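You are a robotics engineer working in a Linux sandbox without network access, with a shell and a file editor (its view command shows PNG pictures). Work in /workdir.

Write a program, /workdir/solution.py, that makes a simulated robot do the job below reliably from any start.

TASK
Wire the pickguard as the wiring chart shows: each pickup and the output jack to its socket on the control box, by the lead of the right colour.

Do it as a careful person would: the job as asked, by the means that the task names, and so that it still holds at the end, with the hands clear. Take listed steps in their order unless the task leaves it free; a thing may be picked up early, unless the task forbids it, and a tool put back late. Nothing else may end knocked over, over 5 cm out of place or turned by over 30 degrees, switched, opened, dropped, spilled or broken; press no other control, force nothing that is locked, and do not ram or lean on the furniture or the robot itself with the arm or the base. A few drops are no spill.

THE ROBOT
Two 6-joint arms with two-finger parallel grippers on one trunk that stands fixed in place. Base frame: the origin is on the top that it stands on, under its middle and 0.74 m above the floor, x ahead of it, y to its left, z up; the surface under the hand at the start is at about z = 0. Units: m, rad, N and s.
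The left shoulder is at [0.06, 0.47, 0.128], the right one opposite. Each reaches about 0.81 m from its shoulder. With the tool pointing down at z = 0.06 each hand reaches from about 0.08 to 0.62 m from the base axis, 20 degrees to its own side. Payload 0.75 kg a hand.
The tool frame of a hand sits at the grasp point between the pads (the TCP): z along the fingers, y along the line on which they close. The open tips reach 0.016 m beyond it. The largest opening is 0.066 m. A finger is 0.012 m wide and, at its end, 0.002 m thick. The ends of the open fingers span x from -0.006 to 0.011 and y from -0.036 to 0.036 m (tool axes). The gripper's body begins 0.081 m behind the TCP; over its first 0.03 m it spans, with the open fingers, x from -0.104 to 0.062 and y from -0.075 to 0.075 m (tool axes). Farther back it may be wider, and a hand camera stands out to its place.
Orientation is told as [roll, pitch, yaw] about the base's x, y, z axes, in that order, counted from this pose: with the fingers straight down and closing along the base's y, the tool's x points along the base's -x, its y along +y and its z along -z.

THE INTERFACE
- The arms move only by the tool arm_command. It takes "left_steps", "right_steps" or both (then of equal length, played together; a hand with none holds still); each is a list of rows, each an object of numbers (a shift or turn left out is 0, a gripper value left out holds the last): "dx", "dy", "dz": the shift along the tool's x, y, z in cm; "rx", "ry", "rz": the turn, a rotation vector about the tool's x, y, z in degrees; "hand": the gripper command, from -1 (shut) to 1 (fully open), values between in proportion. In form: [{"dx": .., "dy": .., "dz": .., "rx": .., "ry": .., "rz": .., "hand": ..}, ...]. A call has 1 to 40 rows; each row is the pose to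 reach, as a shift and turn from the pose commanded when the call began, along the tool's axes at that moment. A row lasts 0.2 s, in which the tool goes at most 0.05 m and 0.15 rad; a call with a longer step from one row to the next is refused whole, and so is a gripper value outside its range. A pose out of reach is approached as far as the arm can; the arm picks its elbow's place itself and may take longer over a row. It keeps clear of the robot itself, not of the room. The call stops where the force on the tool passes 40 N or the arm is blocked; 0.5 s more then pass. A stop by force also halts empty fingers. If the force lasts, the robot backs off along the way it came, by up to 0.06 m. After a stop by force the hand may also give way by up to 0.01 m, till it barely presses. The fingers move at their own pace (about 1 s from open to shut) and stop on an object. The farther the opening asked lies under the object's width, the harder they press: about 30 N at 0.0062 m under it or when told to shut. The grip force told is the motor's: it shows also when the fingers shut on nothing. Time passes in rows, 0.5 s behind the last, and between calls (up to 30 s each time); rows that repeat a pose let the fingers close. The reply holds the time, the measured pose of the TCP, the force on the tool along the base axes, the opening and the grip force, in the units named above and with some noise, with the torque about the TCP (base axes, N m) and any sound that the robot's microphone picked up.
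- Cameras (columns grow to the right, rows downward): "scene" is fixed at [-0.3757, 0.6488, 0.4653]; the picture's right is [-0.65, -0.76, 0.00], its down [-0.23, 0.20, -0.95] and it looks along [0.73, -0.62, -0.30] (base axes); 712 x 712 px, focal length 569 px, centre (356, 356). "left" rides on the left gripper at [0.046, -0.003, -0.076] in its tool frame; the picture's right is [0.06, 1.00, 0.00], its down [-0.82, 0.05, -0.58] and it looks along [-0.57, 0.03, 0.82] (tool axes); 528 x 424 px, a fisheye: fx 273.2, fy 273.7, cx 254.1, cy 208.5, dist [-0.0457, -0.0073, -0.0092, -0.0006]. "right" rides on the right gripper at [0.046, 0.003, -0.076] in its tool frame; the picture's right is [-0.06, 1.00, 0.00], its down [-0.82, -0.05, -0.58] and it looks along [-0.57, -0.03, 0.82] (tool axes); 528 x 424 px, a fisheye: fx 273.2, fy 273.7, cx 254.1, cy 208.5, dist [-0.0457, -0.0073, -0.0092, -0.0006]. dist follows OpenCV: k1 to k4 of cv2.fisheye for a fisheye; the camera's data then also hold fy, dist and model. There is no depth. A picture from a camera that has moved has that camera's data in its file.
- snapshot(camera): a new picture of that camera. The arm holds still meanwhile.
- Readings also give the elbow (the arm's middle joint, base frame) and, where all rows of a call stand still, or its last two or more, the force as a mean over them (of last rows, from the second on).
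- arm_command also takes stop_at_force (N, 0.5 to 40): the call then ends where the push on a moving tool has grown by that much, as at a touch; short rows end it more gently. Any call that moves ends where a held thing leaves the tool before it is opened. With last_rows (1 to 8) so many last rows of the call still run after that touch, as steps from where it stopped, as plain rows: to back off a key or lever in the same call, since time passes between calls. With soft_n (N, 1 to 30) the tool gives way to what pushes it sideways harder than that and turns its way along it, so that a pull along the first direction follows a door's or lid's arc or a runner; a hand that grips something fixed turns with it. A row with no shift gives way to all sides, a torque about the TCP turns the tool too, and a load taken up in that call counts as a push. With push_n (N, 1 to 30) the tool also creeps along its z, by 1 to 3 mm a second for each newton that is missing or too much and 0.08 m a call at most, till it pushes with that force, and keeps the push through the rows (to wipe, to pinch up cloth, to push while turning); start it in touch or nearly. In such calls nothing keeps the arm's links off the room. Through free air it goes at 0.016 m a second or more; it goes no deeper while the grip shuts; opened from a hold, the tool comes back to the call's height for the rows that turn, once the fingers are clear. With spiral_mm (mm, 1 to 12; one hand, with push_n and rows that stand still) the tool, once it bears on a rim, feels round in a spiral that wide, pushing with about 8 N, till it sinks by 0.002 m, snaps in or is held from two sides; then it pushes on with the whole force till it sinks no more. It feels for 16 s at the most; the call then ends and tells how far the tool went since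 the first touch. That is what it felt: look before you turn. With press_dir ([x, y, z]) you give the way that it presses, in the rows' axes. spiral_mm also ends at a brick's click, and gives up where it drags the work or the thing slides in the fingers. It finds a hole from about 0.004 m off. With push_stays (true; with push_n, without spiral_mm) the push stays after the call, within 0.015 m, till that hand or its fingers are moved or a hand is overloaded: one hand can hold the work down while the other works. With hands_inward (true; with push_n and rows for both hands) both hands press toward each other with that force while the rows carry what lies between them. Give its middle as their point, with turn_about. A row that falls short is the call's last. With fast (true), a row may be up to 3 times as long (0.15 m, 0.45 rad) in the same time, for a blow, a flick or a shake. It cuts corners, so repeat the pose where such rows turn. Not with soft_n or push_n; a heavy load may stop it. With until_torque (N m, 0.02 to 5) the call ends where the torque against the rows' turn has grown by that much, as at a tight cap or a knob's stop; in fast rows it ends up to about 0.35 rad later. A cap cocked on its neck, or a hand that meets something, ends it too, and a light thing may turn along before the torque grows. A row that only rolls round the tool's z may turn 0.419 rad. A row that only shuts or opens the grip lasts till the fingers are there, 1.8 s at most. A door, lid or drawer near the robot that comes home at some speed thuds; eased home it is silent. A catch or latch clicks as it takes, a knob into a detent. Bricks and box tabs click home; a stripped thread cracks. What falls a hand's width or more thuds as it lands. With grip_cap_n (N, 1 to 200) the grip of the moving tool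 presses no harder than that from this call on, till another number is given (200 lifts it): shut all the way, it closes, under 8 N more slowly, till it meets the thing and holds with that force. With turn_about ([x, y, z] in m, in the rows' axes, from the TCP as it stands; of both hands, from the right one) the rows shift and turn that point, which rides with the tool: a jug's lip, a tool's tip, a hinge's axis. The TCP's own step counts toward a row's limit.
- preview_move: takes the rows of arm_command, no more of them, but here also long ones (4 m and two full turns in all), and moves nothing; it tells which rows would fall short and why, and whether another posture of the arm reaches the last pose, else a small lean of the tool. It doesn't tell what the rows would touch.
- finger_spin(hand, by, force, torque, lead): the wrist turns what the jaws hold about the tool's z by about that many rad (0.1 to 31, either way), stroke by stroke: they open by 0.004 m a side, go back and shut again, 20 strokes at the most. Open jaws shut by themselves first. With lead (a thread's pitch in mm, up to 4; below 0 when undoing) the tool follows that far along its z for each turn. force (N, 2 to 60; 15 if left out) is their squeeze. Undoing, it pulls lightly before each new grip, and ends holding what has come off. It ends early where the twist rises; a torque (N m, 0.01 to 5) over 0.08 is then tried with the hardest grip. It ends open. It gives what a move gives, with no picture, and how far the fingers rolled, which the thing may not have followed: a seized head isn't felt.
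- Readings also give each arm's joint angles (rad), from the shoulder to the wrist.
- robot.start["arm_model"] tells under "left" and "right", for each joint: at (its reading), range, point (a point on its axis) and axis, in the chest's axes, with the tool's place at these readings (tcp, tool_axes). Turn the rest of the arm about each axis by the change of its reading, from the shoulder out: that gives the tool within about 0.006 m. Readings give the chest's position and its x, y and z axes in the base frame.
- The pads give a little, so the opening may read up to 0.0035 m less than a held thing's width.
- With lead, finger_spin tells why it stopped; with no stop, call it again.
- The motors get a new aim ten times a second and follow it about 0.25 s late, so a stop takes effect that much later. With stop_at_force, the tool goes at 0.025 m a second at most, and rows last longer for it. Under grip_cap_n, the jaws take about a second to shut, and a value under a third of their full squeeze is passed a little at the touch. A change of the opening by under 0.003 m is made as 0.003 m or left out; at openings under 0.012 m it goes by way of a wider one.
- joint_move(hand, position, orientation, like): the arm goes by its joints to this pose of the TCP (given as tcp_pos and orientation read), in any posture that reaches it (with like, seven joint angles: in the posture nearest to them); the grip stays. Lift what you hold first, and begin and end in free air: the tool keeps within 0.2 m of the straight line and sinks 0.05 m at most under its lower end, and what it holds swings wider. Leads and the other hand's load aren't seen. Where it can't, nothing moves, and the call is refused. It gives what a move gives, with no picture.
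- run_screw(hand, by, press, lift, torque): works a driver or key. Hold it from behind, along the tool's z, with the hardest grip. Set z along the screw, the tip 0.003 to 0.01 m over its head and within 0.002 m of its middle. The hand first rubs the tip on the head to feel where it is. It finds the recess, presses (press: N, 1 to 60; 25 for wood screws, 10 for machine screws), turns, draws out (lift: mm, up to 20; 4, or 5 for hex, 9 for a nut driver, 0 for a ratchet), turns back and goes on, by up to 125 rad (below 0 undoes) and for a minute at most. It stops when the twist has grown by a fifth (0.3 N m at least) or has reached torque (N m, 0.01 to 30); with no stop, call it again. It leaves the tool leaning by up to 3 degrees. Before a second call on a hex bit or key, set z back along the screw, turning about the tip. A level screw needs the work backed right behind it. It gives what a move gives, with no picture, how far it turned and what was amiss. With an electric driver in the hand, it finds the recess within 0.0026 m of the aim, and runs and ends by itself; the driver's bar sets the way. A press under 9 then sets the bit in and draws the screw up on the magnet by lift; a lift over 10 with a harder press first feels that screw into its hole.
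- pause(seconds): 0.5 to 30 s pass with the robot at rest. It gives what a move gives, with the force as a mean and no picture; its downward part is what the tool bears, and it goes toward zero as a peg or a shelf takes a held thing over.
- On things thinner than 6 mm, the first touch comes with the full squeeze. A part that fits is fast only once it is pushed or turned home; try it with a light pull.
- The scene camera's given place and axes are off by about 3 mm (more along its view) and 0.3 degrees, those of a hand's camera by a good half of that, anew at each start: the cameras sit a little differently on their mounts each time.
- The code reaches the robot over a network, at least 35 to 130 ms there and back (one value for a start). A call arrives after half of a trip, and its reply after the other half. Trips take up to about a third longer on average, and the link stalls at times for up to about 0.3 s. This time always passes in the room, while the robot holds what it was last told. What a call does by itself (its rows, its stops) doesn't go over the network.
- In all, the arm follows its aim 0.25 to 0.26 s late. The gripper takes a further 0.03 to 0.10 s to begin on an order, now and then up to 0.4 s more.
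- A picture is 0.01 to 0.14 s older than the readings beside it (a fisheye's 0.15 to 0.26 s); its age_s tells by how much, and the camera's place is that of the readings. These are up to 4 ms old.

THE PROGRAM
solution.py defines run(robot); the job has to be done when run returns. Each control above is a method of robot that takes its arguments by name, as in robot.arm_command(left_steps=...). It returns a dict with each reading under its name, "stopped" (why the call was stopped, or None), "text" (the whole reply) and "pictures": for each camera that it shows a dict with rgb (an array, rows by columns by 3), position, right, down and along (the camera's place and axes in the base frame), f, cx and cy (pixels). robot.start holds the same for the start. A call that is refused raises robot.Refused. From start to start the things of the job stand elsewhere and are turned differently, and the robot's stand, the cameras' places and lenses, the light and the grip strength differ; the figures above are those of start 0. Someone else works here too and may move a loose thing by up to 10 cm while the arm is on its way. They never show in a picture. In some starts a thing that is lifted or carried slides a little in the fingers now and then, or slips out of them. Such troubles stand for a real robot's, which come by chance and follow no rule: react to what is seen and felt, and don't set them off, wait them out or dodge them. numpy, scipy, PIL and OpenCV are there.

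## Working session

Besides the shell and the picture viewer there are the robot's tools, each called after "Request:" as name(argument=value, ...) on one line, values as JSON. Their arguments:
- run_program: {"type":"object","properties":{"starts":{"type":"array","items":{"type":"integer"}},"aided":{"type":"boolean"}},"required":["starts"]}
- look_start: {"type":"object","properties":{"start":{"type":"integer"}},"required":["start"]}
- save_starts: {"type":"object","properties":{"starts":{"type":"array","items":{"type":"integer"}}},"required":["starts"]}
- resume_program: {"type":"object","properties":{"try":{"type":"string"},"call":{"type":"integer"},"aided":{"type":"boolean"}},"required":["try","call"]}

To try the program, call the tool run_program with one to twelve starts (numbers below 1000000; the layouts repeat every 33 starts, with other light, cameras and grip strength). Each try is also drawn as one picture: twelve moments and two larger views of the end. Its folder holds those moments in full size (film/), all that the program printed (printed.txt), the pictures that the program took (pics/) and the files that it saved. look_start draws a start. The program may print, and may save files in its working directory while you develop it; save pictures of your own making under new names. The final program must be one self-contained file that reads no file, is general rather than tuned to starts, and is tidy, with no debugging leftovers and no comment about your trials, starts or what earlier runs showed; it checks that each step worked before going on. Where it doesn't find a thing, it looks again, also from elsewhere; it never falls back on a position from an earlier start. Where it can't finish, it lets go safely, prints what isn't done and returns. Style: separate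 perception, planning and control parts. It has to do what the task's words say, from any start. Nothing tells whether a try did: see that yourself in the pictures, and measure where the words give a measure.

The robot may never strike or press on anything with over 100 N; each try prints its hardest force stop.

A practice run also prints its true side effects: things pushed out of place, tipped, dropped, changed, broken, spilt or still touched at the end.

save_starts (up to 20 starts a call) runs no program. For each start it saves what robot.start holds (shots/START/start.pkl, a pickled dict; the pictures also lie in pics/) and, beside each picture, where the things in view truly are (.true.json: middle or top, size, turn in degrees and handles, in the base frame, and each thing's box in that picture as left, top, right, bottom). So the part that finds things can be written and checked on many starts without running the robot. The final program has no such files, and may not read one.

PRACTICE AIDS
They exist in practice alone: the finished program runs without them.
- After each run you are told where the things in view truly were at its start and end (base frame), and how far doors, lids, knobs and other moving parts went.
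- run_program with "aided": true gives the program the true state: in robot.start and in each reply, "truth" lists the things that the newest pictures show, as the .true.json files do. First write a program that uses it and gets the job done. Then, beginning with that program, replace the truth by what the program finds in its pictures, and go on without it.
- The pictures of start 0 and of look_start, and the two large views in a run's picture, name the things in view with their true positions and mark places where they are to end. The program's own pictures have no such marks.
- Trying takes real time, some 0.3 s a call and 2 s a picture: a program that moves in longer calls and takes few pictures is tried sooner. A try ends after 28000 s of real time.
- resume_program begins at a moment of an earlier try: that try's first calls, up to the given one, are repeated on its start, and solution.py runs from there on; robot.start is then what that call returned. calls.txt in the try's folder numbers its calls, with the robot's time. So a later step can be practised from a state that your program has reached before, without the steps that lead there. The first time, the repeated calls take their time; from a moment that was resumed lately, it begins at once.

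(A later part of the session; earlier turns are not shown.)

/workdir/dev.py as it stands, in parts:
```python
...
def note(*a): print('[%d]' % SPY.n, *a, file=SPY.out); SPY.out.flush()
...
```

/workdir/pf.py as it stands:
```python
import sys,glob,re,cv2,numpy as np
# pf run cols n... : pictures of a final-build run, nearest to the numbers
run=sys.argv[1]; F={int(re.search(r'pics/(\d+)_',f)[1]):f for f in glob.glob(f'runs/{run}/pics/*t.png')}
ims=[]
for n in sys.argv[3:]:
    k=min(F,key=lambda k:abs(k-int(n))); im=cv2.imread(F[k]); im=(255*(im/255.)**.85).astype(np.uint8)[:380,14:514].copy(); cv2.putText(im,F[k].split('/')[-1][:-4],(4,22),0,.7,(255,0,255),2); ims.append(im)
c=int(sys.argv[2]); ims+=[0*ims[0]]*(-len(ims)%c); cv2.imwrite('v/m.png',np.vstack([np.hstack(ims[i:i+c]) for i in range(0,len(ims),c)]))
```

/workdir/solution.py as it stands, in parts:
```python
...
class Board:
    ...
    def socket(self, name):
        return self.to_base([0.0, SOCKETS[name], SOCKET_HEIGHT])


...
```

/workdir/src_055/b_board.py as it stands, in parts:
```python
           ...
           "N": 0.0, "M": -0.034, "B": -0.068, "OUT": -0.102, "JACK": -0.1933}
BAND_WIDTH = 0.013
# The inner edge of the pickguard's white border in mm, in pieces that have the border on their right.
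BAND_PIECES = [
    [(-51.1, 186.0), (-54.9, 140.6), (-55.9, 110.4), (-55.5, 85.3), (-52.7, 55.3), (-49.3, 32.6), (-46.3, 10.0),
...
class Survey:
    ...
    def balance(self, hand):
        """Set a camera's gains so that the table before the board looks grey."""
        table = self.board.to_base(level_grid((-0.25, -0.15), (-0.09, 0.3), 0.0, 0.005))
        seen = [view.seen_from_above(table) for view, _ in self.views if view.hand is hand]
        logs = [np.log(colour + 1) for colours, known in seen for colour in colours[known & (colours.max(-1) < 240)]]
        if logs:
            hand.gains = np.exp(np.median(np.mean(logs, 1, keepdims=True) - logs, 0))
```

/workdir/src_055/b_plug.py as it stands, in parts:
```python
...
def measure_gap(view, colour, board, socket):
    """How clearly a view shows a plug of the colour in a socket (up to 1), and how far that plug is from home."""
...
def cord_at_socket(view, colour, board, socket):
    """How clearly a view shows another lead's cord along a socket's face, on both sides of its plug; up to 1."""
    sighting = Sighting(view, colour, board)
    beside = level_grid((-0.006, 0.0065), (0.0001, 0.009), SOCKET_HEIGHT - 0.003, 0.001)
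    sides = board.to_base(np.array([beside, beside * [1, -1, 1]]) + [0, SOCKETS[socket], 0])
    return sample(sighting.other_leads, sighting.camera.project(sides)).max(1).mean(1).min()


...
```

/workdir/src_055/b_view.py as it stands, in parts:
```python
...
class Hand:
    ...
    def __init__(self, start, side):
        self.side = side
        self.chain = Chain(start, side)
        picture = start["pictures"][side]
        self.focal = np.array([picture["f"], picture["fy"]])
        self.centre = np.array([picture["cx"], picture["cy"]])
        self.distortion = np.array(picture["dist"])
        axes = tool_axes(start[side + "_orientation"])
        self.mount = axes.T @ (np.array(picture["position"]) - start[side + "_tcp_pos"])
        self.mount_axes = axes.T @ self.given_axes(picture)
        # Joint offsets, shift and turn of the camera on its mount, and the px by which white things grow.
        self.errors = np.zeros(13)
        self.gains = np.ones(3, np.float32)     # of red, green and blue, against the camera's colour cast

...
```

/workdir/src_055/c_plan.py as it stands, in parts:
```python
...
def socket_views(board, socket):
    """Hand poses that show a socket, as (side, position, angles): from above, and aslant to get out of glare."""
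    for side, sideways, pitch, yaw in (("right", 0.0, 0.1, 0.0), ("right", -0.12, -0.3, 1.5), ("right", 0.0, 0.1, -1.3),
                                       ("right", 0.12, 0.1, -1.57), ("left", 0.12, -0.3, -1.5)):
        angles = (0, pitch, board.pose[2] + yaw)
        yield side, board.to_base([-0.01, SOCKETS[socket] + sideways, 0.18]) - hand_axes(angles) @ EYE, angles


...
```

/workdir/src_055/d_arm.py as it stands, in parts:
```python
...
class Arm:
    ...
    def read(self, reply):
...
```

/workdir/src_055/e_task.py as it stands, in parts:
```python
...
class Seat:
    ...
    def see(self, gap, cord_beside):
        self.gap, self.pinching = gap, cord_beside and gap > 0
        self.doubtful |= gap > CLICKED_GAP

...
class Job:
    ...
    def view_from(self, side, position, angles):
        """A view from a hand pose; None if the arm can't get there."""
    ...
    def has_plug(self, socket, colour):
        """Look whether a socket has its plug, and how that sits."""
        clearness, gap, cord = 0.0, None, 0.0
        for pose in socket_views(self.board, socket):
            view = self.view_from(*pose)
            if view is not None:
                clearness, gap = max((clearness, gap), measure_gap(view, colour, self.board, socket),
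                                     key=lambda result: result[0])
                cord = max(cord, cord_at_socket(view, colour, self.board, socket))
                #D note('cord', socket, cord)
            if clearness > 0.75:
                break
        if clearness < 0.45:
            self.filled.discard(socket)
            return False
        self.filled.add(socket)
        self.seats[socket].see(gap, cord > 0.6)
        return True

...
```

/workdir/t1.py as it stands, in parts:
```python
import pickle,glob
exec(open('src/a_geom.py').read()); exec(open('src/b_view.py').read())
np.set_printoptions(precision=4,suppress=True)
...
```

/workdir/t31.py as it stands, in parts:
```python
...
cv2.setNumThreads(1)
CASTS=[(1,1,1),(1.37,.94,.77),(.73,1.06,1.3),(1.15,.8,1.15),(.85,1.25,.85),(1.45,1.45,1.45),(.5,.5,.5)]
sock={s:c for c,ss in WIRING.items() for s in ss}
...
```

```bash
cd /workdir && python3 - <<'E'
def edit(p,*pairs):
    s=open(p).read()
    for a,b in pairs:
        assert s.count(a)==1,(s.count(a),a); s=s.replace(a,b)
    open(p,'w').write(s)
edit('src/b_board.py',('''        """Set a camera's gains so that the table before the board looks grey."""
''','''        """Set a camera's gains so that the table before the board looks grey, and not dark."""
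'''),('''            hand.gains = np.exp(np.median(np.mean(logs, 1, keepdims=True) - logs, 0))
''','''            levels = np.mean(logs, 1, keepdims=True)
            hand.gains = np.exp(np.median(levels - logs, 0) + max(np.log(TABLE_GREY) - np.median(levels), 0))
'''),('''BAND_WIDTH = 0.013
''','''BAND_WIDTH = 0.013
TABLE_GREY = 150        # how bright the table is made at least, of 255
'''))
edit('src/b_view.py',("# of red, green and blue, against the camera's colour cast","# of red, green and blue, against colour cast and darkness"))
edit('src/e_task.py',('''        self.gap, self.pinching = gap, cord_beside and gap > 0
''','''        self.gap, self.pinching = gap, cord_beside and gap > 0 and not self.clicked
'''),('''        clearness, gap, cord = 0.0, None, 0.0
        for pose in socket_views(self.board, socket):
            view = self.view_from(*pose)
            if view is not None:
                clearness, gap = max((clearness, gap), measure_gap(view, colour, self.board, socket),
                                     key=lambda result: result[0])
                cord = max(cord, cord_at_socket(view, colour, self.board, socket))
                #D note('cord', socket, cord)
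''','''        clearness, gap, cord = 0.0, np.inf, 0.0
        for pose in socket_views(self.board, socket):
            view = self.view_from(*pose)
            if view is not None:
                shown = *measure_gap(view, colour, self.board, socket), cord_at_socket(view, colour, self.board, socket)
                clearness, gap, cord = max((clearness, gap, cord), shown)
                #D note('cord', socket, cord)
'''))
s=open('t31.py').read().replace("CASTS=[(1,1,1),(1.37,.94,.77),(.73,1.06,1.3),(1.15,.8,1.15),(.85,1.25,.85),(1.45,1.45,1.45),(.5,.5,.5)]","CASTS=[(1,1,1),(.5,.5,.5),(.8,.55,.45),(.45,.6,.75)]"); open('t31.py','w').write(s)
E
grep -n -E 'gap|cord|snap|NO CLICK' runs/03[4-7]_start134/trace.txt | grep -v '  push' | cut -c6-150 | head -40
(OMP_NUM_THREADS=1 timeout 570 python3 t31.py 046_start225 046_start226 > /tmp/a.txt 2>&1 & OMP_NUM_THREADS=1 timeout 570 python3 t31.py 043_start215 > /tmp/b.txt 2>&1; wait); cat /tmp/a.txt /tmp/b.txt
```

```text
035_start134/trace.txt:3:[84] gap M [1.34 0.18 0.45] [1.]
035_start134/trace.txt:4:[84] cord M 1.0
035_start134/trace.txt:44:[123] pushed True [12.64 -0.03 -0.68] snap 14.0
035_start134/trace.txt:45:[130] gap M [-0.52  0.24 -9.88] [1.]
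035_start134/trace.txt:46:[130] cord M 0.0
035_start134/trace.txt:47:[134] gap M [ -0.64   0.01 -12.56] [1.]
035_start134/trace.txt:48:[134] cord M 0.0
036_start134/trace.txt:74:[153] pushed True [16.25  0.11 -0.24] NO CLICK 18.0
036_start134/trace.txt:75:[160] gap M [1.77 0.14 3.57] [1.]
036_start134/trace.txt:76:[160] cord M 1.0
036_start134/trace.txt:126:[206] pushed True [12.78 -0.15 -0.15] snap 18.0
036_start134/trace.txt:127:[213] gap M [-0.32  0.22 -2.39] [1.]
036_start134/trace.txt:128:[213] cord M 0.0
036_start134/trace.txt:157:[262] pushed False [-0.38  2.03  0.87] NO CLICK 8.0
036_start134/trace.txt:167:[283] pushed False [-0.93 -3.35 -2.85] NO CLICK 2.0
036_start134/trace.txt:199:[306] pushed True [13.56 -0.3  -0.06] snap 14.0
036_start134/trace.txt:200:[313] gap MIDDLE [ 0.3  -0.11 -6.84] [1.]
036_start134/trace.txt:201:[313] cord MIDDLE 0.0
036_start134/trace.txt:267:[388] pushed True [12.03  0.12  0.01] NO CLICK 18.0
036_start134/trace.txt:268:[395] gap N [ 5.91 -0.12  7.85] [0.86]
036_start134/trace.txt:269:[395] cord N 0.0
036_start134/trace.txt:289:[412] pushed [21.13 -2.47  1.86] snap 18.0
036_start134/trace.txt:290:[419] gap N [-0.02  0.47 12.01] [0.99]
036_start134/trace.txt:291:[419] cord N 0.0014734814
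036_start134/trace.txt:292:[423] gap M [-0.31  0.17 -8.17] [1.]
036_start134/trace.txt:293:[423] cord M 0.0
037_start134/trace.txt:48:[140] pushed True [12.99  0.23 -0.15] snap 12.0
037_start134/trace.txt:49:[147] gap M [-0.4  -0.02 -3.3 ] [1.]
037_start134/trace.txt:50:[147] cord M 0.0
037_start134/trace.txt:51:[151] gap M [-0.16  0.1   2.52] [1.]
037_start134/trace.txt:52:[151] cord M 0.0
046_start225 (1, 1, 1) views 16 106 board [-0.   -0.01 -0.12] [0.92 1.01 1.22]
     gap mean 0.98 worst b146 1.0 1.0 max diff [0. 0.]
     held mean 0.89 worst b118 0.96 0.96 max diff [0. 0. 0.]
     search mean 0.98 worst b83 0.99 0.99 max diff [0. 0.]
     inspect mean 0.99 worst b96 1.0 1.0 max diff [0. 0.]
046_start225 (0.5, 0.5, 0.5) views 16 105 board [-0.   -0.02 -0.12] [0.92 1.01 1.21]
     gap mean 0.98 worst w749 0.91 0.9 max diff [0.16 0.  ]
     held mean 0.88 worst y314 0.68 0.63 max diff [0.13 0.01 0.16]
     search mean 0.98 worst w522 1.0 1.0 max diff [0.5  0.03]
     inspect mean 0.99 worst w655 1.0 0.99 max diff [0.5  0.02]
046_start225 (0.8, 0.55, 0.45) views 16 104 board [-0.01 -0.01 -0.1 ] [0.92 1.01 1.21]
     gap mean 0.98 worst w717 0.91 0.9 max diff [0.15 0.  ]
     held mean 0.87 worst y253 0.86 0.76 max diff [0.47 0.06 0.55]
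     search mean 0.98 worst r386 0.97 0.96 max diff [0.01 0.04]
     inspect mean 0.99 worst w655 1.0 0.99 max diff [0.02 0.03]
046_start225 (0.45, 0.6, 0.75) views 16 106 board [-0.01 -0.   -0.11] [0.92 1.01 1.22]
     gap mean 0.98 worst b146 1.0 1.0 max diff [0.19 0.  ]
     held mean 0.88 worst y314 0.68 0.66 max diff [0.09 0.02 0.07]
     search mean 0.98 worst y282 0.95 0.95 max diff [0.01 0.02]
     inspect mean 0.99 worst b163 0.99 0.99 max diff [0.51 0.01]
046_start226 (1, 1, 1) views 18 86 board [ 0.02 -0.   -0.08] [1.07 1.12 1.2 ]
     gap mean 0.96 worst b156 1.0 1.0 max diff [0. 0.]
     held mean 0.84 worst b119 0.85 0.85 max diff [0. 0. 0.]
     search mean 0.87 worst b83 0.96 0.96 max diff [0. 0.]
     inspect mean 0.86 worst b96 1.0 1.0 max diff [0. 0.]
046_start226 (0.5, 0.5, 0.5) views 18 83 board [ 0.01 -0.   -0.1 ] [1.06 1.11 1.19]
     gap mean 0.96 worst r806 1.0 1.0 max diff [0.07 0.  ]
     held mean 0.84 worst y293 0.84 0.82 max diff [0.09 0.02 0.25]
     search mean 0.87 worst r475 0.96 0.96 max diff [0.02 0.01]
     inspect mean 0.86 worst w619 0.79 0.79 max diff [0.01 0.02]
046_start226 (0.8, 0.55, 0.45) views 18 81 board [ 0.01  0.04 -0.08] [1.06 1.11 1.19]
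     gap mean 0.96 worst w782 0.79 0.78 max diff [0.25 0.01]
     held mean 0.84 worst r445 0.84 0.83 max diff [0.08 0.03 0.19]
     search mean 0.87 worst r406 0.0 0.0 max diff [0.01 0.03]
     inspect mean 0.86 worst w619 0.79 0.78 max diff [0.01 0.04]
046_start226 (0.45, 0.6, 0.75) views 18 86 board [ 0.02  0.   -0.05] [1.06 1.11 1.2 ]
     gap mean 0.96 worst w819 1.0 1.0 max diff [0.06 0.  ]
     held mean 0.84 worst y368 0.84 0.83 max diff [0.1  0.03 0.13]
     search mean 0.87 worst b168 0.93 0.93 max diff [0.01 0.02]
     inspect mean 0.86 worst b181 1.0 1.0 max diff [0.01 0.02]
043_start215 (1, 1, 1) views 16 96 board [0.   0.   0.01] [0.97 0.98 1.05]
     gap mean 0.97 worst b144 1.0 1.0 max diff [0. 0.]
     held mean 0.88 worst b117 0.87 0.87 max diff [0. 0. 0.]
     search mean 0.98 worst b83 0.98 0.98 max diff [0. 0.]
     inspect mean 0.99 worst b96 1.0 1.0 max diff [0. 0.]
043_start215 (0.5, 0.5, 0.5) views 17 96 board [-0.36 -0.06 -0.97] [0.84 0.84 0.91]
     gap mean 0.97 worst w1085 0.97 0.96 max diff [0.39 0.  ]
     held mean 0.88 worst r589 0.91 0.89 max diff [0.11 0.12 0.14]
     search mean 0.98 worst w915 1.0 1.0 max diff [0.01 0.53]
     inspect mean 0.98 worst w928 0.9 0.88 max diff [0.54 0.49]
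043_start215 (0.8, 0.55, 0.45) views 17 96 board [-0.35 -0.06 -0.99] [0.84 0.84 0.91]
     gap mean 0.97 worst w1085 0.97 0.96 max diff [0.21 0.  ]
     held mean 0.88 worst b117 0.87 0.86 max diff [0.1  0.11 0.16]
     search mean 0.98 worst w846 0.96 0.96 max diff [0.01 0.56]
     inspect mean 0.98 worst w928 0.9 0.87 max diff [0.03 0.52]
043_start215 (0.45, 0.6, 0.75) views 16 95 board [0.01 0.   0.02] [0.83 0.84 0.91]
     gap mean 0.97 worst w1085 0.97 0.97 max diff [0.18 0.  ]
     held mean 0.88 worst w787 0.97 0.96 max diff [0.03 0.03 0.05]
     search mean 0.98 worst y412 0.99 0.98 max diff [0.56 0.51]
     inspect mean 0.98 worst w928 0.9 0.88 max diff [0.54 0.46]
```

```bash
cd /workdir && python3 - <<'E'
s=open('src/a_geom.py').read()
doc='''"""Wire the pickguard: plug each lead into the two sockets that the wiring chart gives for its colour.

Perception finds the board, the plugs and the hands' own errors in the hand cameras' pictures. Planning chooses grasps,
resting places and the line into each socket. Control moves the arms, and looks at each socket before it goes on.
"""
'''
if not s.startswith('"""'): open('src/a_geom.py','w').write(doc+s)
E
python3 build.py final && python3 lint.py | grep -v 'unused local'; awk 'length>120' solution.py; grep -n -E 'note\(|open\(|pickle|truth|#D' solution.py; cp solution.py final_056.py; rm -rf src_056; cp -r src src_056; wc -l solution.py
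```

```text
unused globals []
unused attrs set()
1570:    def carry_into_open(self, grasp, socket):
1784:        self.carry_into_open(grasp, socket)
1852 solution.py
```

Request:
run_program(starts=[423,424,425,426,427,428])

```text
start 423: the program ran to its end; ended at 991 s after 1061 calls; force stops 0; side effects: none; picture: runs/056_start423/film.png
truly, at the start (base frame, m): white lead middle [0.363, 0.142, 0.002]; white plug middle [0.262, 0.165, 0.005], turned 65.0 degrees; white plug middle [0.28, 0.203, 0.005], turned 65.0 degrees; yellow lead middle [0.189, -0.079, 0.002]; yellow plug middle [0.161, 0.009, 0.005], turned 4.0 degrees; yellow plug middle [0.203, 0.013, 0.005], turned 4.0 degrees; blue lead middle [0.284, -0.312, 0.002]; blue plug middle [0.252, -0.238, 0.005], turned 9.0 degrees; blue plug middle [0.294, -0.232, 0.005], turned 9.0 degrees; red lead middle [0.323, -0.478, 0.002]; red plug middle [0.249, -0.495, 0.005], turned 86.0 degrees; red plug middle [0.252, -0.453, 0.005], turned 86.0 degrees; long tone bar middle [0.315, 0.37, 0.007], turned 0.0 degrees; bridge plate middle [0.435, 0.31, 0.01], turned 0.0 degrees; short tone bar middle [0.305, 0.33, 0.006], turned 0.0 degrees; plate rest middle [0.435, 0.31, 0.004], turned -90.0 degrees
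truly, at the end (base frame, m): white lead middle [0.32, -0.074, 0.033]; white plug middle [0.393, 0.0, 0.039], turned 90.0 degrees; white plug middle [0.393, -0.166, 0.039], turned -91.0 degrees; yellow lead middle [0.313, -0.128, 0.019]; yellow plug middle [0.393, -0.053, 0.038], turned -90.0 degrees; yellow plug middle [0.393, -0.2, 0.038], turned -90.0 degrees; blue lead middle [0.324, -0.171, 0.021]; blue plug middle [0.393, -0.106, 0.038], turned -90.0 degrees; blue plug middle [0.393, -0.234, 0.038], turned -90.0 degrees; red lead middle [0.335, -0.301, 0.026]; red plug middle [0.394, -0.268, 0.039], turned -90.0 degrees; red plug middle [0.394, -0.36, 0.039], turned 90.0 degrees; long tone bar middle [0.315, 0.37, 0.007], turned 0.0 degrees; short tone bar middle [0.305, 0.33, 0.006], turned 0.0 degrees; finger brace middle [0.29, 0.29, 0.005], turned 0.0 degrees; finger brace middle [0.295, 0.255, 0.005], turned -2.0 degrees
All four leads are plugged in as the chart shows.

start 424: the program ran to its end; ended at 669 s after 753 calls; force stops 0; side effects: none; picture: runs/056_start424/film.png
truly, at the start (base frame, m): white lead middle [0.31, 0.108, 0.002]; white plug middle [0.208, 0.123, 0.005], turned 70.0 degrees; white plug middle [0.222, 0.162, 0.005], turned 70.0 degrees; yellow lead middle [0.148, -0.119, 0.002]; yellow plug middle [0.164, -0.027, 0.005], turned -24.0 degrees; yellow plug middle [0.203, -0.044, 0.005], turned -24.0 degrees; blue lead middle [0.228, -0.256, 0.002]; blue plug middle [0.187, -0.186, 0.005], turned 16.0 degrees; blue plug middle [0.227, -0.175, 0.005], turned 16.0 degrees; red lead middle [0.378, -0.415, 0.002]; red plug middle [0.325, -0.462, 0.005], turned 126.0 degrees; red plug middle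 [0.3, -0.428, 0.005], turned 126.0 degrees; long tone bar middle [0.315, 0.37, 0.007], turned 0.0 degrees; bridge plate middle [0.435, 0.31, 0.01], turned 0.0 degrees; plate rest middle [0.435, 0.31, 0.004], turned -90.0 degrees; short tone bar middle [0.305, 0.33, 0.006], turned 0.0 degrees
truly, at the end (base frame, m): white lead middle [0.322, -0.073, 0.036]; white plug middle [0.393, 0.0, 0.039], turned 90.0 degrees; white plug middle [0.394, -0.166, 0.038], turned -90.0 degrees; yellow lead middle [0.313, -0.127, 0.019]; yellow plug middle [0.393, -0.053, 0.038], turned -90.0 degrees; yellow plug middle [0.394, -0.2, 0.039], turned -90.0 degrees; blue lead middle [0.324, -0.171, 0.022]; blue plug middle [0.393, -0.106, 0.038], turned -90.0 degrees; blue plug middle [0.394, -0.234, 0.039], turned -90.0 degrees; red lead middle [0.325, -0.305, 0.03]; red plug middle [0.394, -0.268, 0.038], turned -90.0 degrees; red plug middle [0.394, -0.36, 0.038], turned -90.0 degrees; long tone bar middle [0.315, 0.37, 0.007], turned 0.0 degrees; short tone bar middle [0.305, 0.33, 0.006], turned 0.0 degrees; finger brace middle [0.29, 0.29, 0.005], turned 0.0 degrees; finger brace middle [0.295, 0.255, 0.005], turned -2.0 degrees
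All four leads are plugged in as the chart shows.

start 425: the program ran to its end; ended at 739 s after 844 calls; force stops 1, the hardest at 45 N; side effects: none; picture: runs/056_start425/film.png
truly, at the start (base frame, m): white lead middle [0.271, 0.054, 0.002]; white plug middle [0.186, -0.008, 0.005], turned 107.0 degrees; white plug middle [0.174, 0.032, 0.005], turned 107.0 degrees; yellow lead middle [0.266, -0.174, 0.002]; yellow plug middle [0.258, -0.084, 0.005], turned -3.0 degrees; yellow plug middle [0.3, -0.086, 0.005], turned -3.0 degrees; blue lead middle [0.277, -0.31, 0.002]; blue plug middle [0.242, -0.237, 0.005], turned 11.0 degrees; blue plug middle [0.284, -0.23, 0.005], turned 10.0 degrees; red lead middle [0.29, -0.497, 0.002]; red plug middle [0.22, -0.47, 0.005], turned 53.0 degrees; red plug middle [0.245, -0.436, 0.005], turned 53.0 degrees; long tone bar middle [0.315, 0.37, 0.007], turned 0.0 degrees; bridge plate middle [0.435, 0.31, 0.01], turned 0.0 degrees; plate rest middle [0.435, 0.31, 0.004], turned -90.0 degrees; short tone bar middle [0.305, 0.33, 0.006], turned 0.0 degrees
truly, at the end (base frame, m): white lead middle [0.339, -0.082, 0.036]; white plug middle [0.393, 0.0, 0.038], turned 90.0 degrees; white plug middle [0.394, -0.166, 0.039], turned -90.0 degrees; yellow lead middle [0.313, -0.127, 0.02]; yellow plug middle [0.393, -0.053, 0.038], turned -90.0 degrees; yellow plug middle [0.394, -0.2, 0.038], turned -90.0 degrees; blue lead middle [0.324, -0.172, 0.021]; blue plug middle [0.394, -0.106, 0.038], turned -90.0 degrees; blue plug middle [0.394, -0.234, 0.038], turned -90.0 degrees; red lead middle [0.372, -0.315, 0.025]; red plug middle [0.394, -0.36, 0.039], turned -90.0 degrees; red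 plug middle [0.394, -0.268, 0.039], turned -90.0 degrees; long tone bar middle [0.315, 0.37, 0.007], turned 0.0 degrees; short tone bar middle [0.305, 0.33, 0.006], turned 0.0 degrees; finger brace middle [0.295, 0.255, 0.005], turned -2.0 degrees; bridge plate middle [0.435, 0.31, 0.01], turned 0.0 degrees
All four leads are plugged in as the chart shows.

start 426: the program ran to its end; ended at 738 s after 841 calls; force stops 0; side effects: none; picture: runs/056_start426/film.png
truly, at the start (base frame, m): white lead middle [0.343, 0.122, 0.002]; white plug middle [0.245, 0.152, 0.005], turned 61.0 degrees; white plug middle [0.265, 0.189, 0.005], turned 61.0 degrees; yellow lead middle [0.215, -0.102, 0.002]; yellow plug middle [0.19, -0.013, 0.005], turned 3.0 degrees; yellow plug middle [0.232, -0.01, 0.005], turned 3.0 degrees; blue lead middle [0.234, -0.323, 0.002]; blue plug middle [0.203, -0.249, 0.005], turned 8.0 degrees; blue plug middle [0.245, -0.243, 0.005], turned 8.0 degrees; red lead middle [0.355, -0.463, 0.002]; red plug middle [0.279, -0.467, 0.005], turned 77.0 degrees; red plug middle [0.289, -0.426, 0.005], turned 77.0 degrees; long tone bar middle [0.315, 0.37, 0.007], turned 0.0 degrees; bridge plate middle [0.435, 0.31, 0.01], turned 0.0 degrees; plate rest middle [0.435, 0.31, 0.004], turned -90.0 degrees; short tone bar middle [0.305, 0.33, 0.006], turned 0.0 degrees
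truly, at the end (base frame, m): white lead middle [0.332, -0.08, 0.042]; white plug middle [0.393, 0.0, 0.038], turned 89.0 degrees; white plug middle [0.394, -0.166, 0.039], turned -90.0 degrees; yellow lead middle [0.313, -0.127, 0.02]; yellow plug middle [0.394, -0.053, 0.038], turned -90.0 degrees; yellow plug middle [0.393, -0.2, 0.038], turned -90.0 degrees; blue lead middle [0.325, -0.171, 0.02]; blue plug middle [0.393, -0.106, 0.039], turned -90.0 degrees; blue plug middle [0.394, -0.234, 0.039], turned -90.0 degrees; red lead middle [0.367, -0.317, 0.024]; red plug middle [0.394, -0.36, 0.038], turned -90.0 degrees; red plug middle [0.394, -0.268, 0.039], turned -90.0 degrees; long tone bar middle [0.315, 0.37, 0.007], turned 0.0 degrees; short tone bar middle [0.305, 0.33, 0.006], turned 0.0 degrees; finger brace middle [0.29, 0.29, 0.005], turned 0.0 degrees; finger brace middle [0.295, 0.255, 0.005], turned -2.0 degrees
All four leads are plugged in as the chart shows.

start 427: the program ran to its end; ended at 1062 s after 1201 calls; force stops 0; side effects: none; picture: runs/056_start427/film.png
truly, at the start (base frame, m): white lead middle [0.289, 0.187, 0.002]; white plug middle [0.2, 0.135, 0.005], turned 108.0 degrees; white plug middle [0.187, 0.175, 0.005], turned 108.0 degrees; yellow lead middle [0.269, -0.032, 0.002]; yellow plug middle [0.203, 0.034, 0.005], turned 32.0 degrees; yellow plug middle [0.238, 0.056, 0.005], turned 32.0 degrees; blue lead middle [0.233, -0.323, 0.002]; blue plug middle [0.227, -0.242, 0.005], turned -11.0 degrees; blue plug middle [0.269, -0.25, 0.005], turned -11.0 degrees; red lead middle [0.254, -0.359, 0.004]; red plug middle [0.18, -0.371, 0.005], turned 82.0 degrees; red plug middle [0.185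, -0.328, 0.005], turned 82.0 degrees; long tone bar middle [0.315, 0.37, 0.007], turned 0.0 degrees; bridge plate middle [0.435, 0.31, 0.01], turned 0.0 degrees; plate rest middle [0.435, 0.31, 0.004], turned -90.0 degrees; short tone bar middle [0.305, 0.33, 0.006], turned 0.0 degrees
truly, at the end (base frame, m): white lead middle [0.33, -0.074, 0.04]; white plug middle [0.393, 0.0, 0.038], turned 89.0 degrees; white plug middle [0.394, -0.166, 0.039], turned -90.0 degrees; yellow lead middle [0.313, -0.127, 0.02]; yellow plug middle [0.393, -0.053, 0.038], turned -90.0 degrees; yellow plug middle [0.394, -0.2, 0.038], turned -90.0 degrees; blue lead middle [0.325, -0.171, 0.02]; blue plug middle [0.394, -0.106, 0.039], turned -90.0 degrees; blue plug middle [0.394, -0.234, 0.038], turned -90.0 degrees; red lead middle [0.372, -0.313, 0.025]; red plug middle [0.394, -0.36, 0.039], turned -90.0 degrees; red plug middle [0.394, -0.268, 0.038], turned -90.0 degrees; long tone bar middle [0.315, 0.37, 0.007], turned 0.0 degrees; short tone bar middle [0.305, 0.33, 0.006], turned 0.0 degrees; finger brace middle [0.295, 0.255, 0.005], turned -2.0 degrees; bridge plate middle [0.435, 0.31, 0.01], turned 0.0 degrees
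All four leads are plugged in as the chart shows.

start 428: the program ran to its end; ended at 788 s after 901 calls; force stops 0; side effects: none; picture: runs/056_start428/film.png
truly, at the start (base frame, m): white lead middle [0.432, 0.194, 0.002]; white plug middle [0.35, 0.131, 0.005], turned 116.0 degrees; white plug middle [0.332, 0.169, 0.005], turned 116.0 degrees; yellow lead middle [0.215, -0.126, 0.002]; yellow plug middle [0.159, -0.051, 0.005], turned 23.0 degrees; yellow plug middle [0.198, -0.035, 0.005], turned 23.0 degrees; blue lead middle [0.299, -0.305, 0.002]; blue plug middle [0.254, -0.241, 0.005], turned 24.0 degrees; blue plug middle [0.293, -0.224, 0.005], turned 24.0 degrees; red lead middle [0.232, -0.35, 0.002]; red plug middle [0.158, -0.367, 0.005], turned 86.0 degrees; red plug middle [0.161, -0.325, 0.005], turned 86.0 degrees; finger brace middle [0.295, 0.255, 0.005], turned -2.0 degrees; finger brace middle [0.29, 0.29, 0.005], turned 0.0 degrees; wiring chart middle [0.634, -0.16, 0.133], turned -90.0 degrees; short tone bar middle [0.305, 0.33, 0.006], turned 0.0 degrees
truly, at the end (base frame, m): white lead middle [0.386, -0.1, 0.04]; white plug middle [0.393, 0.0, 0.038], turned 89.0 degrees; white plug middle [0.393, -0.166, 0.039], turned -90.0 degrees; yellow lead middle [0.313, -0.127, 0.02]; yellow plug middle [0.394, -0.053, 0.039], turned -90.0 degrees; yellow plug middle [0.393, -0.2, 0.039], turned -90.0 degrees; blue lead middle [0.324, -0.17, 0.023]; blue plug middle [0.394, -0.106, 0.039], turned -90.0 degrees; blue plug middle [0.393, -0.234, 0.038], turned -90.0 degrees; red lead middle [0.383, -0.315, 0.033]; red plug middle [0.394, -0.36, 0.038], turned -90.0 degrees; red plug middle [0.393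, -0.268, 0.038], turned -90.0 degrees; long tone bar middle [0.315, 0.37, 0.007], turned 0.0 degrees; short tone bar middle [0.305, 0.33, 0.006], turned 0.0 degrees; finger brace middle [0.29, 0.29, 0.005], turned 0.0 degrees; finger brace middle [0.295, 0.255, 0.005], turned -2.0 degrees
All four leads are plugged in as the chart shows.
```

Request:
run_program(starts=[429,430,431,432,433,434])

```text
start 429: the program ran to its end; ended at 766 s after 828 calls; force stops 0; side effects: none; picture: runs/057_start429/film.png
truly, at the start (base frame, m): white lead middle [0.28, 0.086, 0.002]; white plug middle [0.191, 0.035, 0.005], turned 108.0 degrees; white plug middle [0.178, 0.075, 0.005], turned 108.0 degrees; yellow lead middle [0.288, -0.111, 0.002]; yellow plug middle [0.226, -0.045, 0.005], turned 33.0 degrees; yellow plug middle [0.261, -0.022, 0.005], turned 33.0 degrees; blue lead middle [0.228, -0.23, 0.002]; blue plug middle [0.245, -0.151, 0.005], turned -27.0 degrees; blue plug middle [0.282, -0.17, 0.005], turned -27.0 degrees; red lead middle [0.277, -0.479, 0.002]; red plug middle [0.203, -0.461, 0.005], turned 60.0 degrees; red plug middle [0.224, -0.425, 0.005], turned 60.0 degrees; long tone bar middle [0.315, 0.37, 0.007], turned 0.0 degrees; bridge plate middle [0.435, 0.31, 0.01], turned 0.0 degrees; plate rest middle [0.435, 0.31, 0.004], turned -90.0 degrees; short tone bar middle [0.305, 0.33, 0.006], turned 0.0 degrees
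truly, at the end (base frame, m): white lead middle [0.35, -0.081, 0.036]; white plug middle [0.393, 0.0, 0.038], turned 90.0 degrees; white plug middle [0.394, -0.166, 0.039], turned -90.0 degrees; yellow lead middle [0.322, -0.129, 0.033]; yellow plug middle [0.393, -0.053, 0.039], turned -90.0 degrees; yellow plug middle [0.394, -0.2, 0.039], turned -90.0 degrees; blue lead middle [0.326, -0.174, 0.021]; blue plug middle [0.394, -0.106, 0.039], turned -90.0 degrees; blue plug middle [0.394, -0.234, 0.038], turned -90.0 degrees; red lead middle [0.372, -0.316, 0.025]; red plug middle [0.394, -0.36, 0.038], turned -90.0 degrees; red plug middle [0.394, -0.268, 0.039], turned -90.0 degrees; long tone bar middle [0.315, 0.37, 0.007], turned 0.0 degrees; short tone bar middle [0.305, 0.33, 0.006], turned 0.0 degrees; finger brace middle [0.29, 0.29, 0.005], turned 0.0 degrees; finger brace middle [0.295, 0.255, 0.005], turned -2.0 degrees
All four leads are plugged in as the chart shows.

start 430: the program ran to its end; ended at 923 s after 1047 calls; force stops 0; side effects: none; picture: runs/057_start430/film.png
truly, at the start (base frame, m): white lead middle [0.48, 0.235, 0.002]; white plug middle [0.391, 0.183, 0.005], turned 108.0 degrees; white plug middle [0.377, 0.223, 0.005], turned 108.0 degrees; yellow lead middle [0.29, -0.136, 0.002]; yellow plug middle [0.232, -0.063, 0.005], turned 25.0 degrees; yellow plug middle [0.27, -0.045, 0.005], turned 25.0 degrees; blue lead middle [0.295, -0.368, 0.002]; blue plug middle [0.248, -0.303, 0.005], turned 21.0 degrees; blue plug middle [0.288, -0.288, 0.005], turned 21.0 degrees; red lead middle [0.294, -0.449, 0.002]; red plug middle [0.237, -0.499, 0.005], turned 115.0 degrees; red plug middle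 [0.219, -0.461, 0.005], turned 115.0 degrees; long tone bar middle [0.315, 0.37, 0.007], turned 0.0 degrees; bridge plate middle [0.435, 0.31, 0.01], turned 0.0 degrees; plate rest middle [0.435, 0.31, 0.004], turned -90.0 degrees; short tone bar middle [0.305, 0.33, 0.006], turned 0.0 degrees
truly, at the end (base frame, m): white lead middle [0.37, -0.098, 0.046]; white plug middle [0.393, 0.0, 0.039], turned 91.0 degrees; white plug middle [0.394, -0.166, 0.038], turned -85.0 degrees; yellow lead middle [0.324, -0.131, 0.026]; yellow plug middle [0.393, -0.053, 0.038], turned -90.0 degrees; yellow plug middle [0.394, -0.2, 0.039], turned -90.0 degrees; blue lead middle [0.325, -0.173, 0.021]; blue plug middle [0.394, -0.106, 0.039], turned -90.0 degrees; blue plug middle [0.394, -0.234, 0.039], turned -90.0 degrees; red lead middle [0.324, -0.312, 0.027]; red plug middle [0.393, -0.268, 0.038], turned -90.0 degrees; red plug middle [0.394, -0.36, 0.038], turned -90.0 degrees; long tone bar middle [0.315, 0.37, 0.007], turned 0.0 degrees; short tone bar middle [0.305, 0.33, 0.006], turned 0.0 degrees; finger brace middle [0.29, 0.29, 0.005], turned 0.0 degrees; finger brace middle [0.295, 0.255, 0.005], turned -2.0 degrees
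All four leads are plugged in as the chart shows.

start 431: the program ran to its end; ended at 742 s after 799 calls; force stops 0; side effects: none; picture: runs/057_start431/film.png
truly, at the start (base frame, m): white lead middle [0.266, 0.058, 0.002]; white plug middle [0.167, 0.023, 0.005], turned 83.0 degrees; white plug middle [0.172, 0.065, 0.005], turned 83.0 degrees; yellow lead middle [0.2, -0.143, 0.002]; yellow plug middle [0.206, -0.051, 0.005], turned -17.0 degrees; yellow plug middle [0.246, -0.063, 0.005], turned -17.0 degrees; blue lead middle [0.228, -0.375, 0.002]; blue plug middle [0.249, -0.297, 0.005], turned -30.0 degrees; blue plug middle [0.286, -0.319, 0.005], turned -30.0 degrees; red lead middle [0.48, -0.466, 0.002]; red plug middle [0.413, -0.5, 0.005], turned 100.0 degrees; red plug middle [0.405, -0.459, 0.005], turned 100.0 degrees; long tone bar middle [0.315, 0.37, 0.007], turned 0.0 degrees; bridge plate middle [0.435, 0.31, 0.01], turned 0.0 degrees; plate rest middle [0.435, 0.31, 0.004], turned -90.0 degrees; short tone bar middle [0.305, 0.33, 0.006], turned 0.0 degrees
truly, at the end (base frame, m): white lead middle [0.324, -0.079, 0.028]; white plug middle [0.393, 0.0, 0.038], turned 89.0 degrees; white plug middle [0.394, -0.166, 0.039], turned -90.0 degrees; yellow lead middle [0.313, -0.127, 0.02]; yellow plug middle [0.393, -0.053, 0.039], turned -90.0 degrees; yellow plug middle [0.394, -0.2, 0.039], turned -90.0 degrees; blue lead middle [0.326, -0.173, 0.021]; blue plug middle [0.393, -0.106, 0.038], turned -90.0 degrees; blue plug middle [0.393, -0.234, 0.039], turned -90.0 degrees; red lead middle [0.328, -0.308, 0.047]; red plug middle [0.394, -0.36, 0.038], turned -90.0 degrees; red plug middle [0.393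, -0.268, 0.039], turned 90.0 degrees; long tone bar middle [0.315, 0.37, 0.007], turned 0.0 degrees; short tone bar middle [0.305, 0.33, 0.006], turned 0.0 degrees; finger brace middle [0.29, 0.29, 0.005], turned 0.0 degrees; finger brace middle [0.295, 0.255, 0.005], turned -2.0 degrees
All four leads are plugged in as the chart shows.

start 432: the program ran to its end; ended at 717 s after 842 calls; force stops 0; side effects: none; picture: runs/057_start432/film.png
truly, at the start (base frame, m): white lead middle [0.37, 0.106, 0.002]; white plug middle [0.274, 0.069, 0.005], turned 99.0 degrees; white plug middle [0.267, 0.11, 0.005], turned 99.0 degrees; yellow lead middle [0.232, -0.151, 0.002]; yellow plug middle [0.244, -0.059, 0.005], turned -20.0 degrees; yellow plug middle [0.283, -0.073, 0.005], turned -20.0 degrees; blue lead middle [0.258, -0.385, 0.002]; blue plug middle [0.216, -0.316, 0.005], turned 16.0 degrees; blue plug middle [0.257, -0.304, 0.005], turned 16.0 degrees; red lead middle [0.405, -0.521, 0.002]; red plug middle [0.331, -0.537, 0.005], turned 85.0 degrees; red plug middle [0.334, -0.495, 0.005], turned 85.0 degrees; bracing leaflet middle [0.634, 0.545, 0.133], turned -90.0 degrees; long tone bar middle [0.315, 0.32, 0.007], turned 0.0 degrees; bridge plate middle [0.435, 0.26, 0.01], turned 0.0 degrees; short tone bar middle [0.305, 0.28, 0.006], turned 0.0 degrees
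truly, at the end (base frame, m): white lead middle [0.324, -0.14, 0.033]; white plug middle [0.393, -0.05, 0.038], turned 90.0 degrees; white plug middle [0.394, -0.216, 0.039], turned -90.0 degrees; yellow lead middle [0.313, -0.176, 0.02]; yellow plug middle [0.393, -0.103, 0.038], turned -90.0 degrees; yellow plug middle [0.393, -0.25, 0.038], turned -90.0 degrees; blue lead middle [0.325, -0.221, 0.02]; blue plug middle [0.393, -0.156, 0.039], turned -90.0 degrees; blue plug middle [0.393, -0.284, 0.039], turned -90.0 degrees; red lead middle [0.329, -0.358, 0.026]; red plug middle [0.393, -0.318, 0.039], turned -90.0 degrees; red plug middle [0.393, -0.41, 0.039], turned -136.0 degrees; long tone bar middle [0.315, 0.32, 0.007], turned 0.0 degrees; short tone bar middle [0.305, 0.28, 0.006], turned 0.0 degrees; finger brace middle [0.29, 0.24, 0.005], turned 0.0 degrees; finger brace middle [0.295, 0.205, 0.005], turned -2.0 degrees
All four leads are plugged in as the chart shows.

start 433: the program ran to its end; ended at 755 s after 852 calls; force stops 1, the hardest at 40 N; side effects: none; picture: runs/057_start433/film.png
truly, at the start (base frame, m): white lead middle [0.248, 0.055, 0.002]; white plug middle [0.164, -0.004, 0.005], turned 113.0 degrees; white plug middle [0.147, 0.034, 0.005], turned 113.0 degrees; yellow lead middle [0.247, -0.165, 0.002]; yellow plug middle [0.246, -0.074, 0.005], turned -22.0 degrees; yellow plug middle [0.285, -0.089, 0.005], turned -22.0 degrees; blue lead middle [0.21, -0.302, 0.002]; blue plug middle [0.198, -0.222, 0.005], turned -6.0 degrees; blue plug middle [0.24, -0.226, 0.005], turned -6.0 degrees; red lead middle [0.347, -0.399, 0.004]; red plug middle [0.296, -0.42, 0.005], turned 123.0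 degrees; red plug middle [0.272, -0.385, 0.005], turned 123.0 degrees; long tone bar middle [0.315, 0.37, 0.007], turned 0.0 degrees; bridge plate middle [0.435, 0.31, 0.01], turned 0.0 degrees; plate rest middle [0.435, 0.31, 0.004], turned -90.0 degrees; short tone bar middle [0.305, 0.33, 0.006], turned 0.0 degrees
truly, at the end (base frame, m): white lead middle [0.326, -0.078, 0.031]; white plug middle [0.393, 0.0, 0.039], turned 90.0 degrees; white plug middle [0.394, -0.166, 0.038], turned -90.0 degrees; yellow lead middle [0.314, -0.131, 0.019]; yellow plug middle [0.394, -0.053, 0.039], turned -90.0 degrees; yellow plug middle [0.393, -0.2, 0.038], turned -90.0 degrees; blue lead middle [0.329, -0.179, 0.022]; blue plug middle [0.394, -0.106, 0.038], turned -90.0 degrees; blue plug middle [0.394, -0.234, 0.038], turned -90.0 degrees; red lead middle [0.332, -0.297, 0.033]; red plug middle [0.394, -0.268, 0.038], turned -90.0 degrees; red plug middle [0.394, -0.36, 0.038], turned -91.0 degrees; long tone bar middle [0.315, 0.37, 0.007], turned 0.0 degrees; short tone bar middle [0.305, 0.33, 0.006], turned 0.0 degrees; finger brace middle [0.29, 0.29, 0.005], turned 0.0 degrees; finger brace middle [0.295, 0.255, 0.005], turned -2.0 degrees
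All four leads are plugged in as the chart shows.

start 434: the program ran to its end; ended at 849 s after 958 calls; force stops 0; side effects: none; picture: runs/057_start434/film.png
truly, at the start (base frame, m): white lead middle [0.365, 0.164, 0.002]; white plug middle [0.285, 0.099, 0.005], turned 117.0 degrees; white plug middle [0.266, 0.136, 0.005], turned 117.0 degrees; yellow lead middle [0.15, -0.097, 0.002]; yellow plug middle [0.156, -0.004, 0.005], turned -17.0 degrees; yellow plug middle [0.196, -0.016, 0.005], turned -17.0 degrees; blue lead middle [0.209, -0.319, 0.002]; blue plug middle [0.21, -0.238, 0.005], turned -15.0 degrees; blue plug middle [0.25, -0.249, 0.005], turned -15.0 degrees; red lead middle [0.298, -0.533, 0.002]; red plug middle [0.223, -0.546, 0.005], turned 84.0 degrees; red plug middle [0.228, -0.504, 0.005], turned 84.0 degrees; bracing leaflet middle [0.583, 0.545, 0.133], turned -90.0 degrees; long tone bar middle [0.265, 0.32, 0.007], turned 0.0 degrees; bridge plate middle [0.385, 0.26, 0.01], turned 0.0 degrees; plate rest middle [0.385, 0.26, 0.004], turned -90.0 degrees
truly, at the end (base frame, m): white lead middle [0.33, -0.147, 0.041]; white plug middle [0.343, -0.05, 0.039], turned 90.0 degrees; white plug middle [0.344, -0.216, 0.039], turned -90.0 degrees; yellow lead middle [0.262, -0.177, 0.02]; yellow plug middle [0.344, -0.103, 0.038], turned -90.0 degrees; yellow plug middle [0.343, -0.25, 0.039], turned -90.0 degrees; blue lead middle [0.274, -0.221, 0.024]; blue plug middle [0.344, -0.156, 0.039], turned -90.0 degrees; blue plug middle [0.344, -0.284, 0.038], turned -90.0 degrees; red lead middle [0.287, -0.346, 0.022]; red plug middle [0.343, -0.318, 0.039], turned -90.0 degrees; red plug middle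 [0.344, -0.41, 0.039], turned -90.0 degrees; long tone bar middle [0.265, 0.32, 0.007], turned 0.0 degrees; short tone bar middle [0.255, 0.28, 0.006], turned 0.0 degrees; finger brace middle [0.24, 0.24, 0.005], turned 0.0 degrees; bridge plate middle [0.385, 0.26, 0.01], turned 0.0 degrees
All four leads are plugged in as the chart shows.
```

View /workdir/runs/056_start425/film.png

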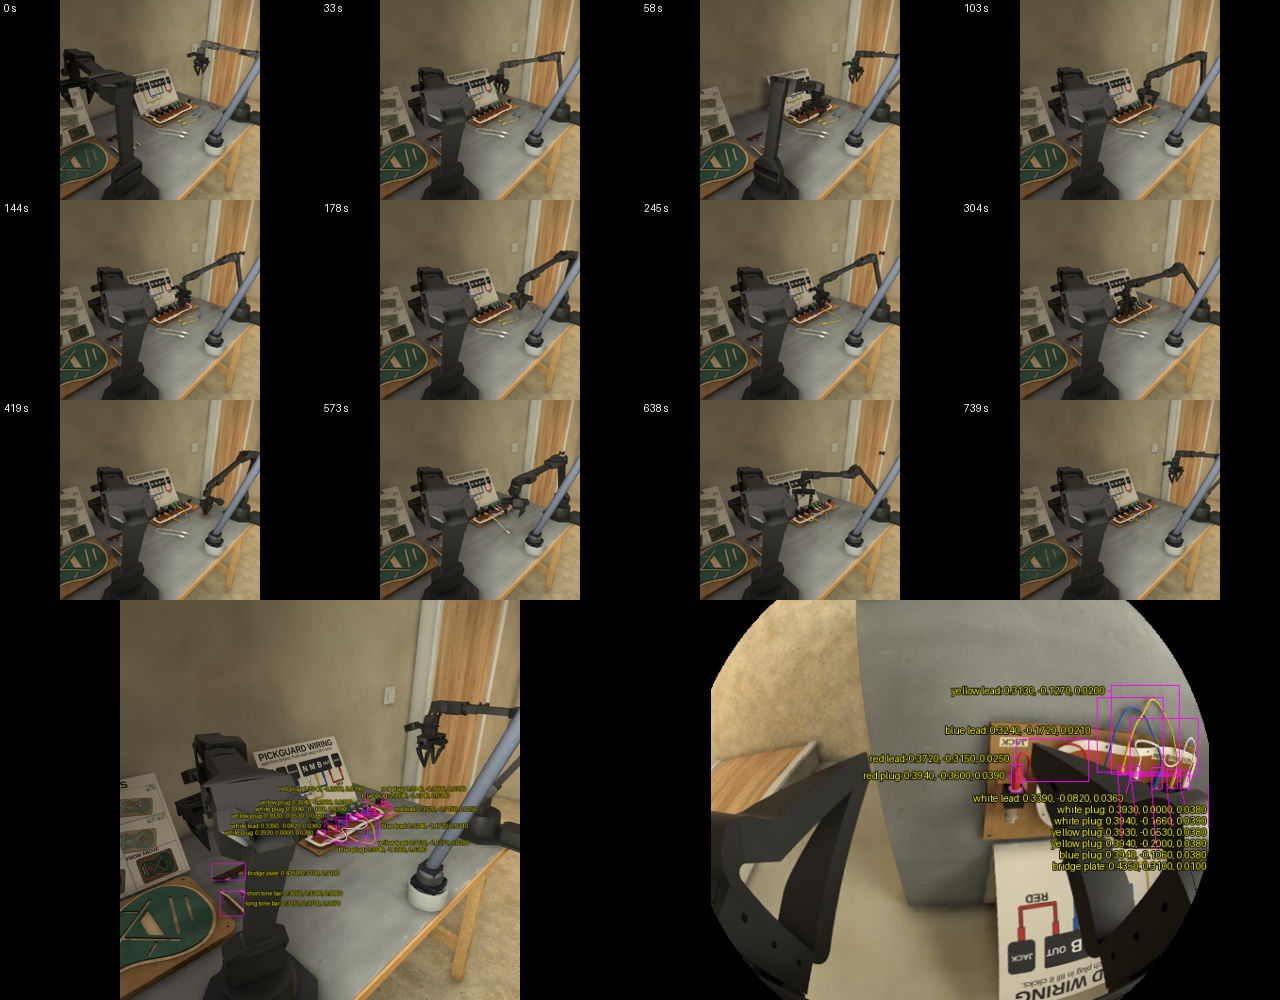

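```bash
cd /workdir; cmp solution.py final_056.py && echo same; N=$(ls runs/057_start432/pics | grep right.png | sort -n | tail -8 | cut -d_ -f1 | tr '\n' ' '); python3 pf.py 057_start432 4 $N
```

```text
same
```

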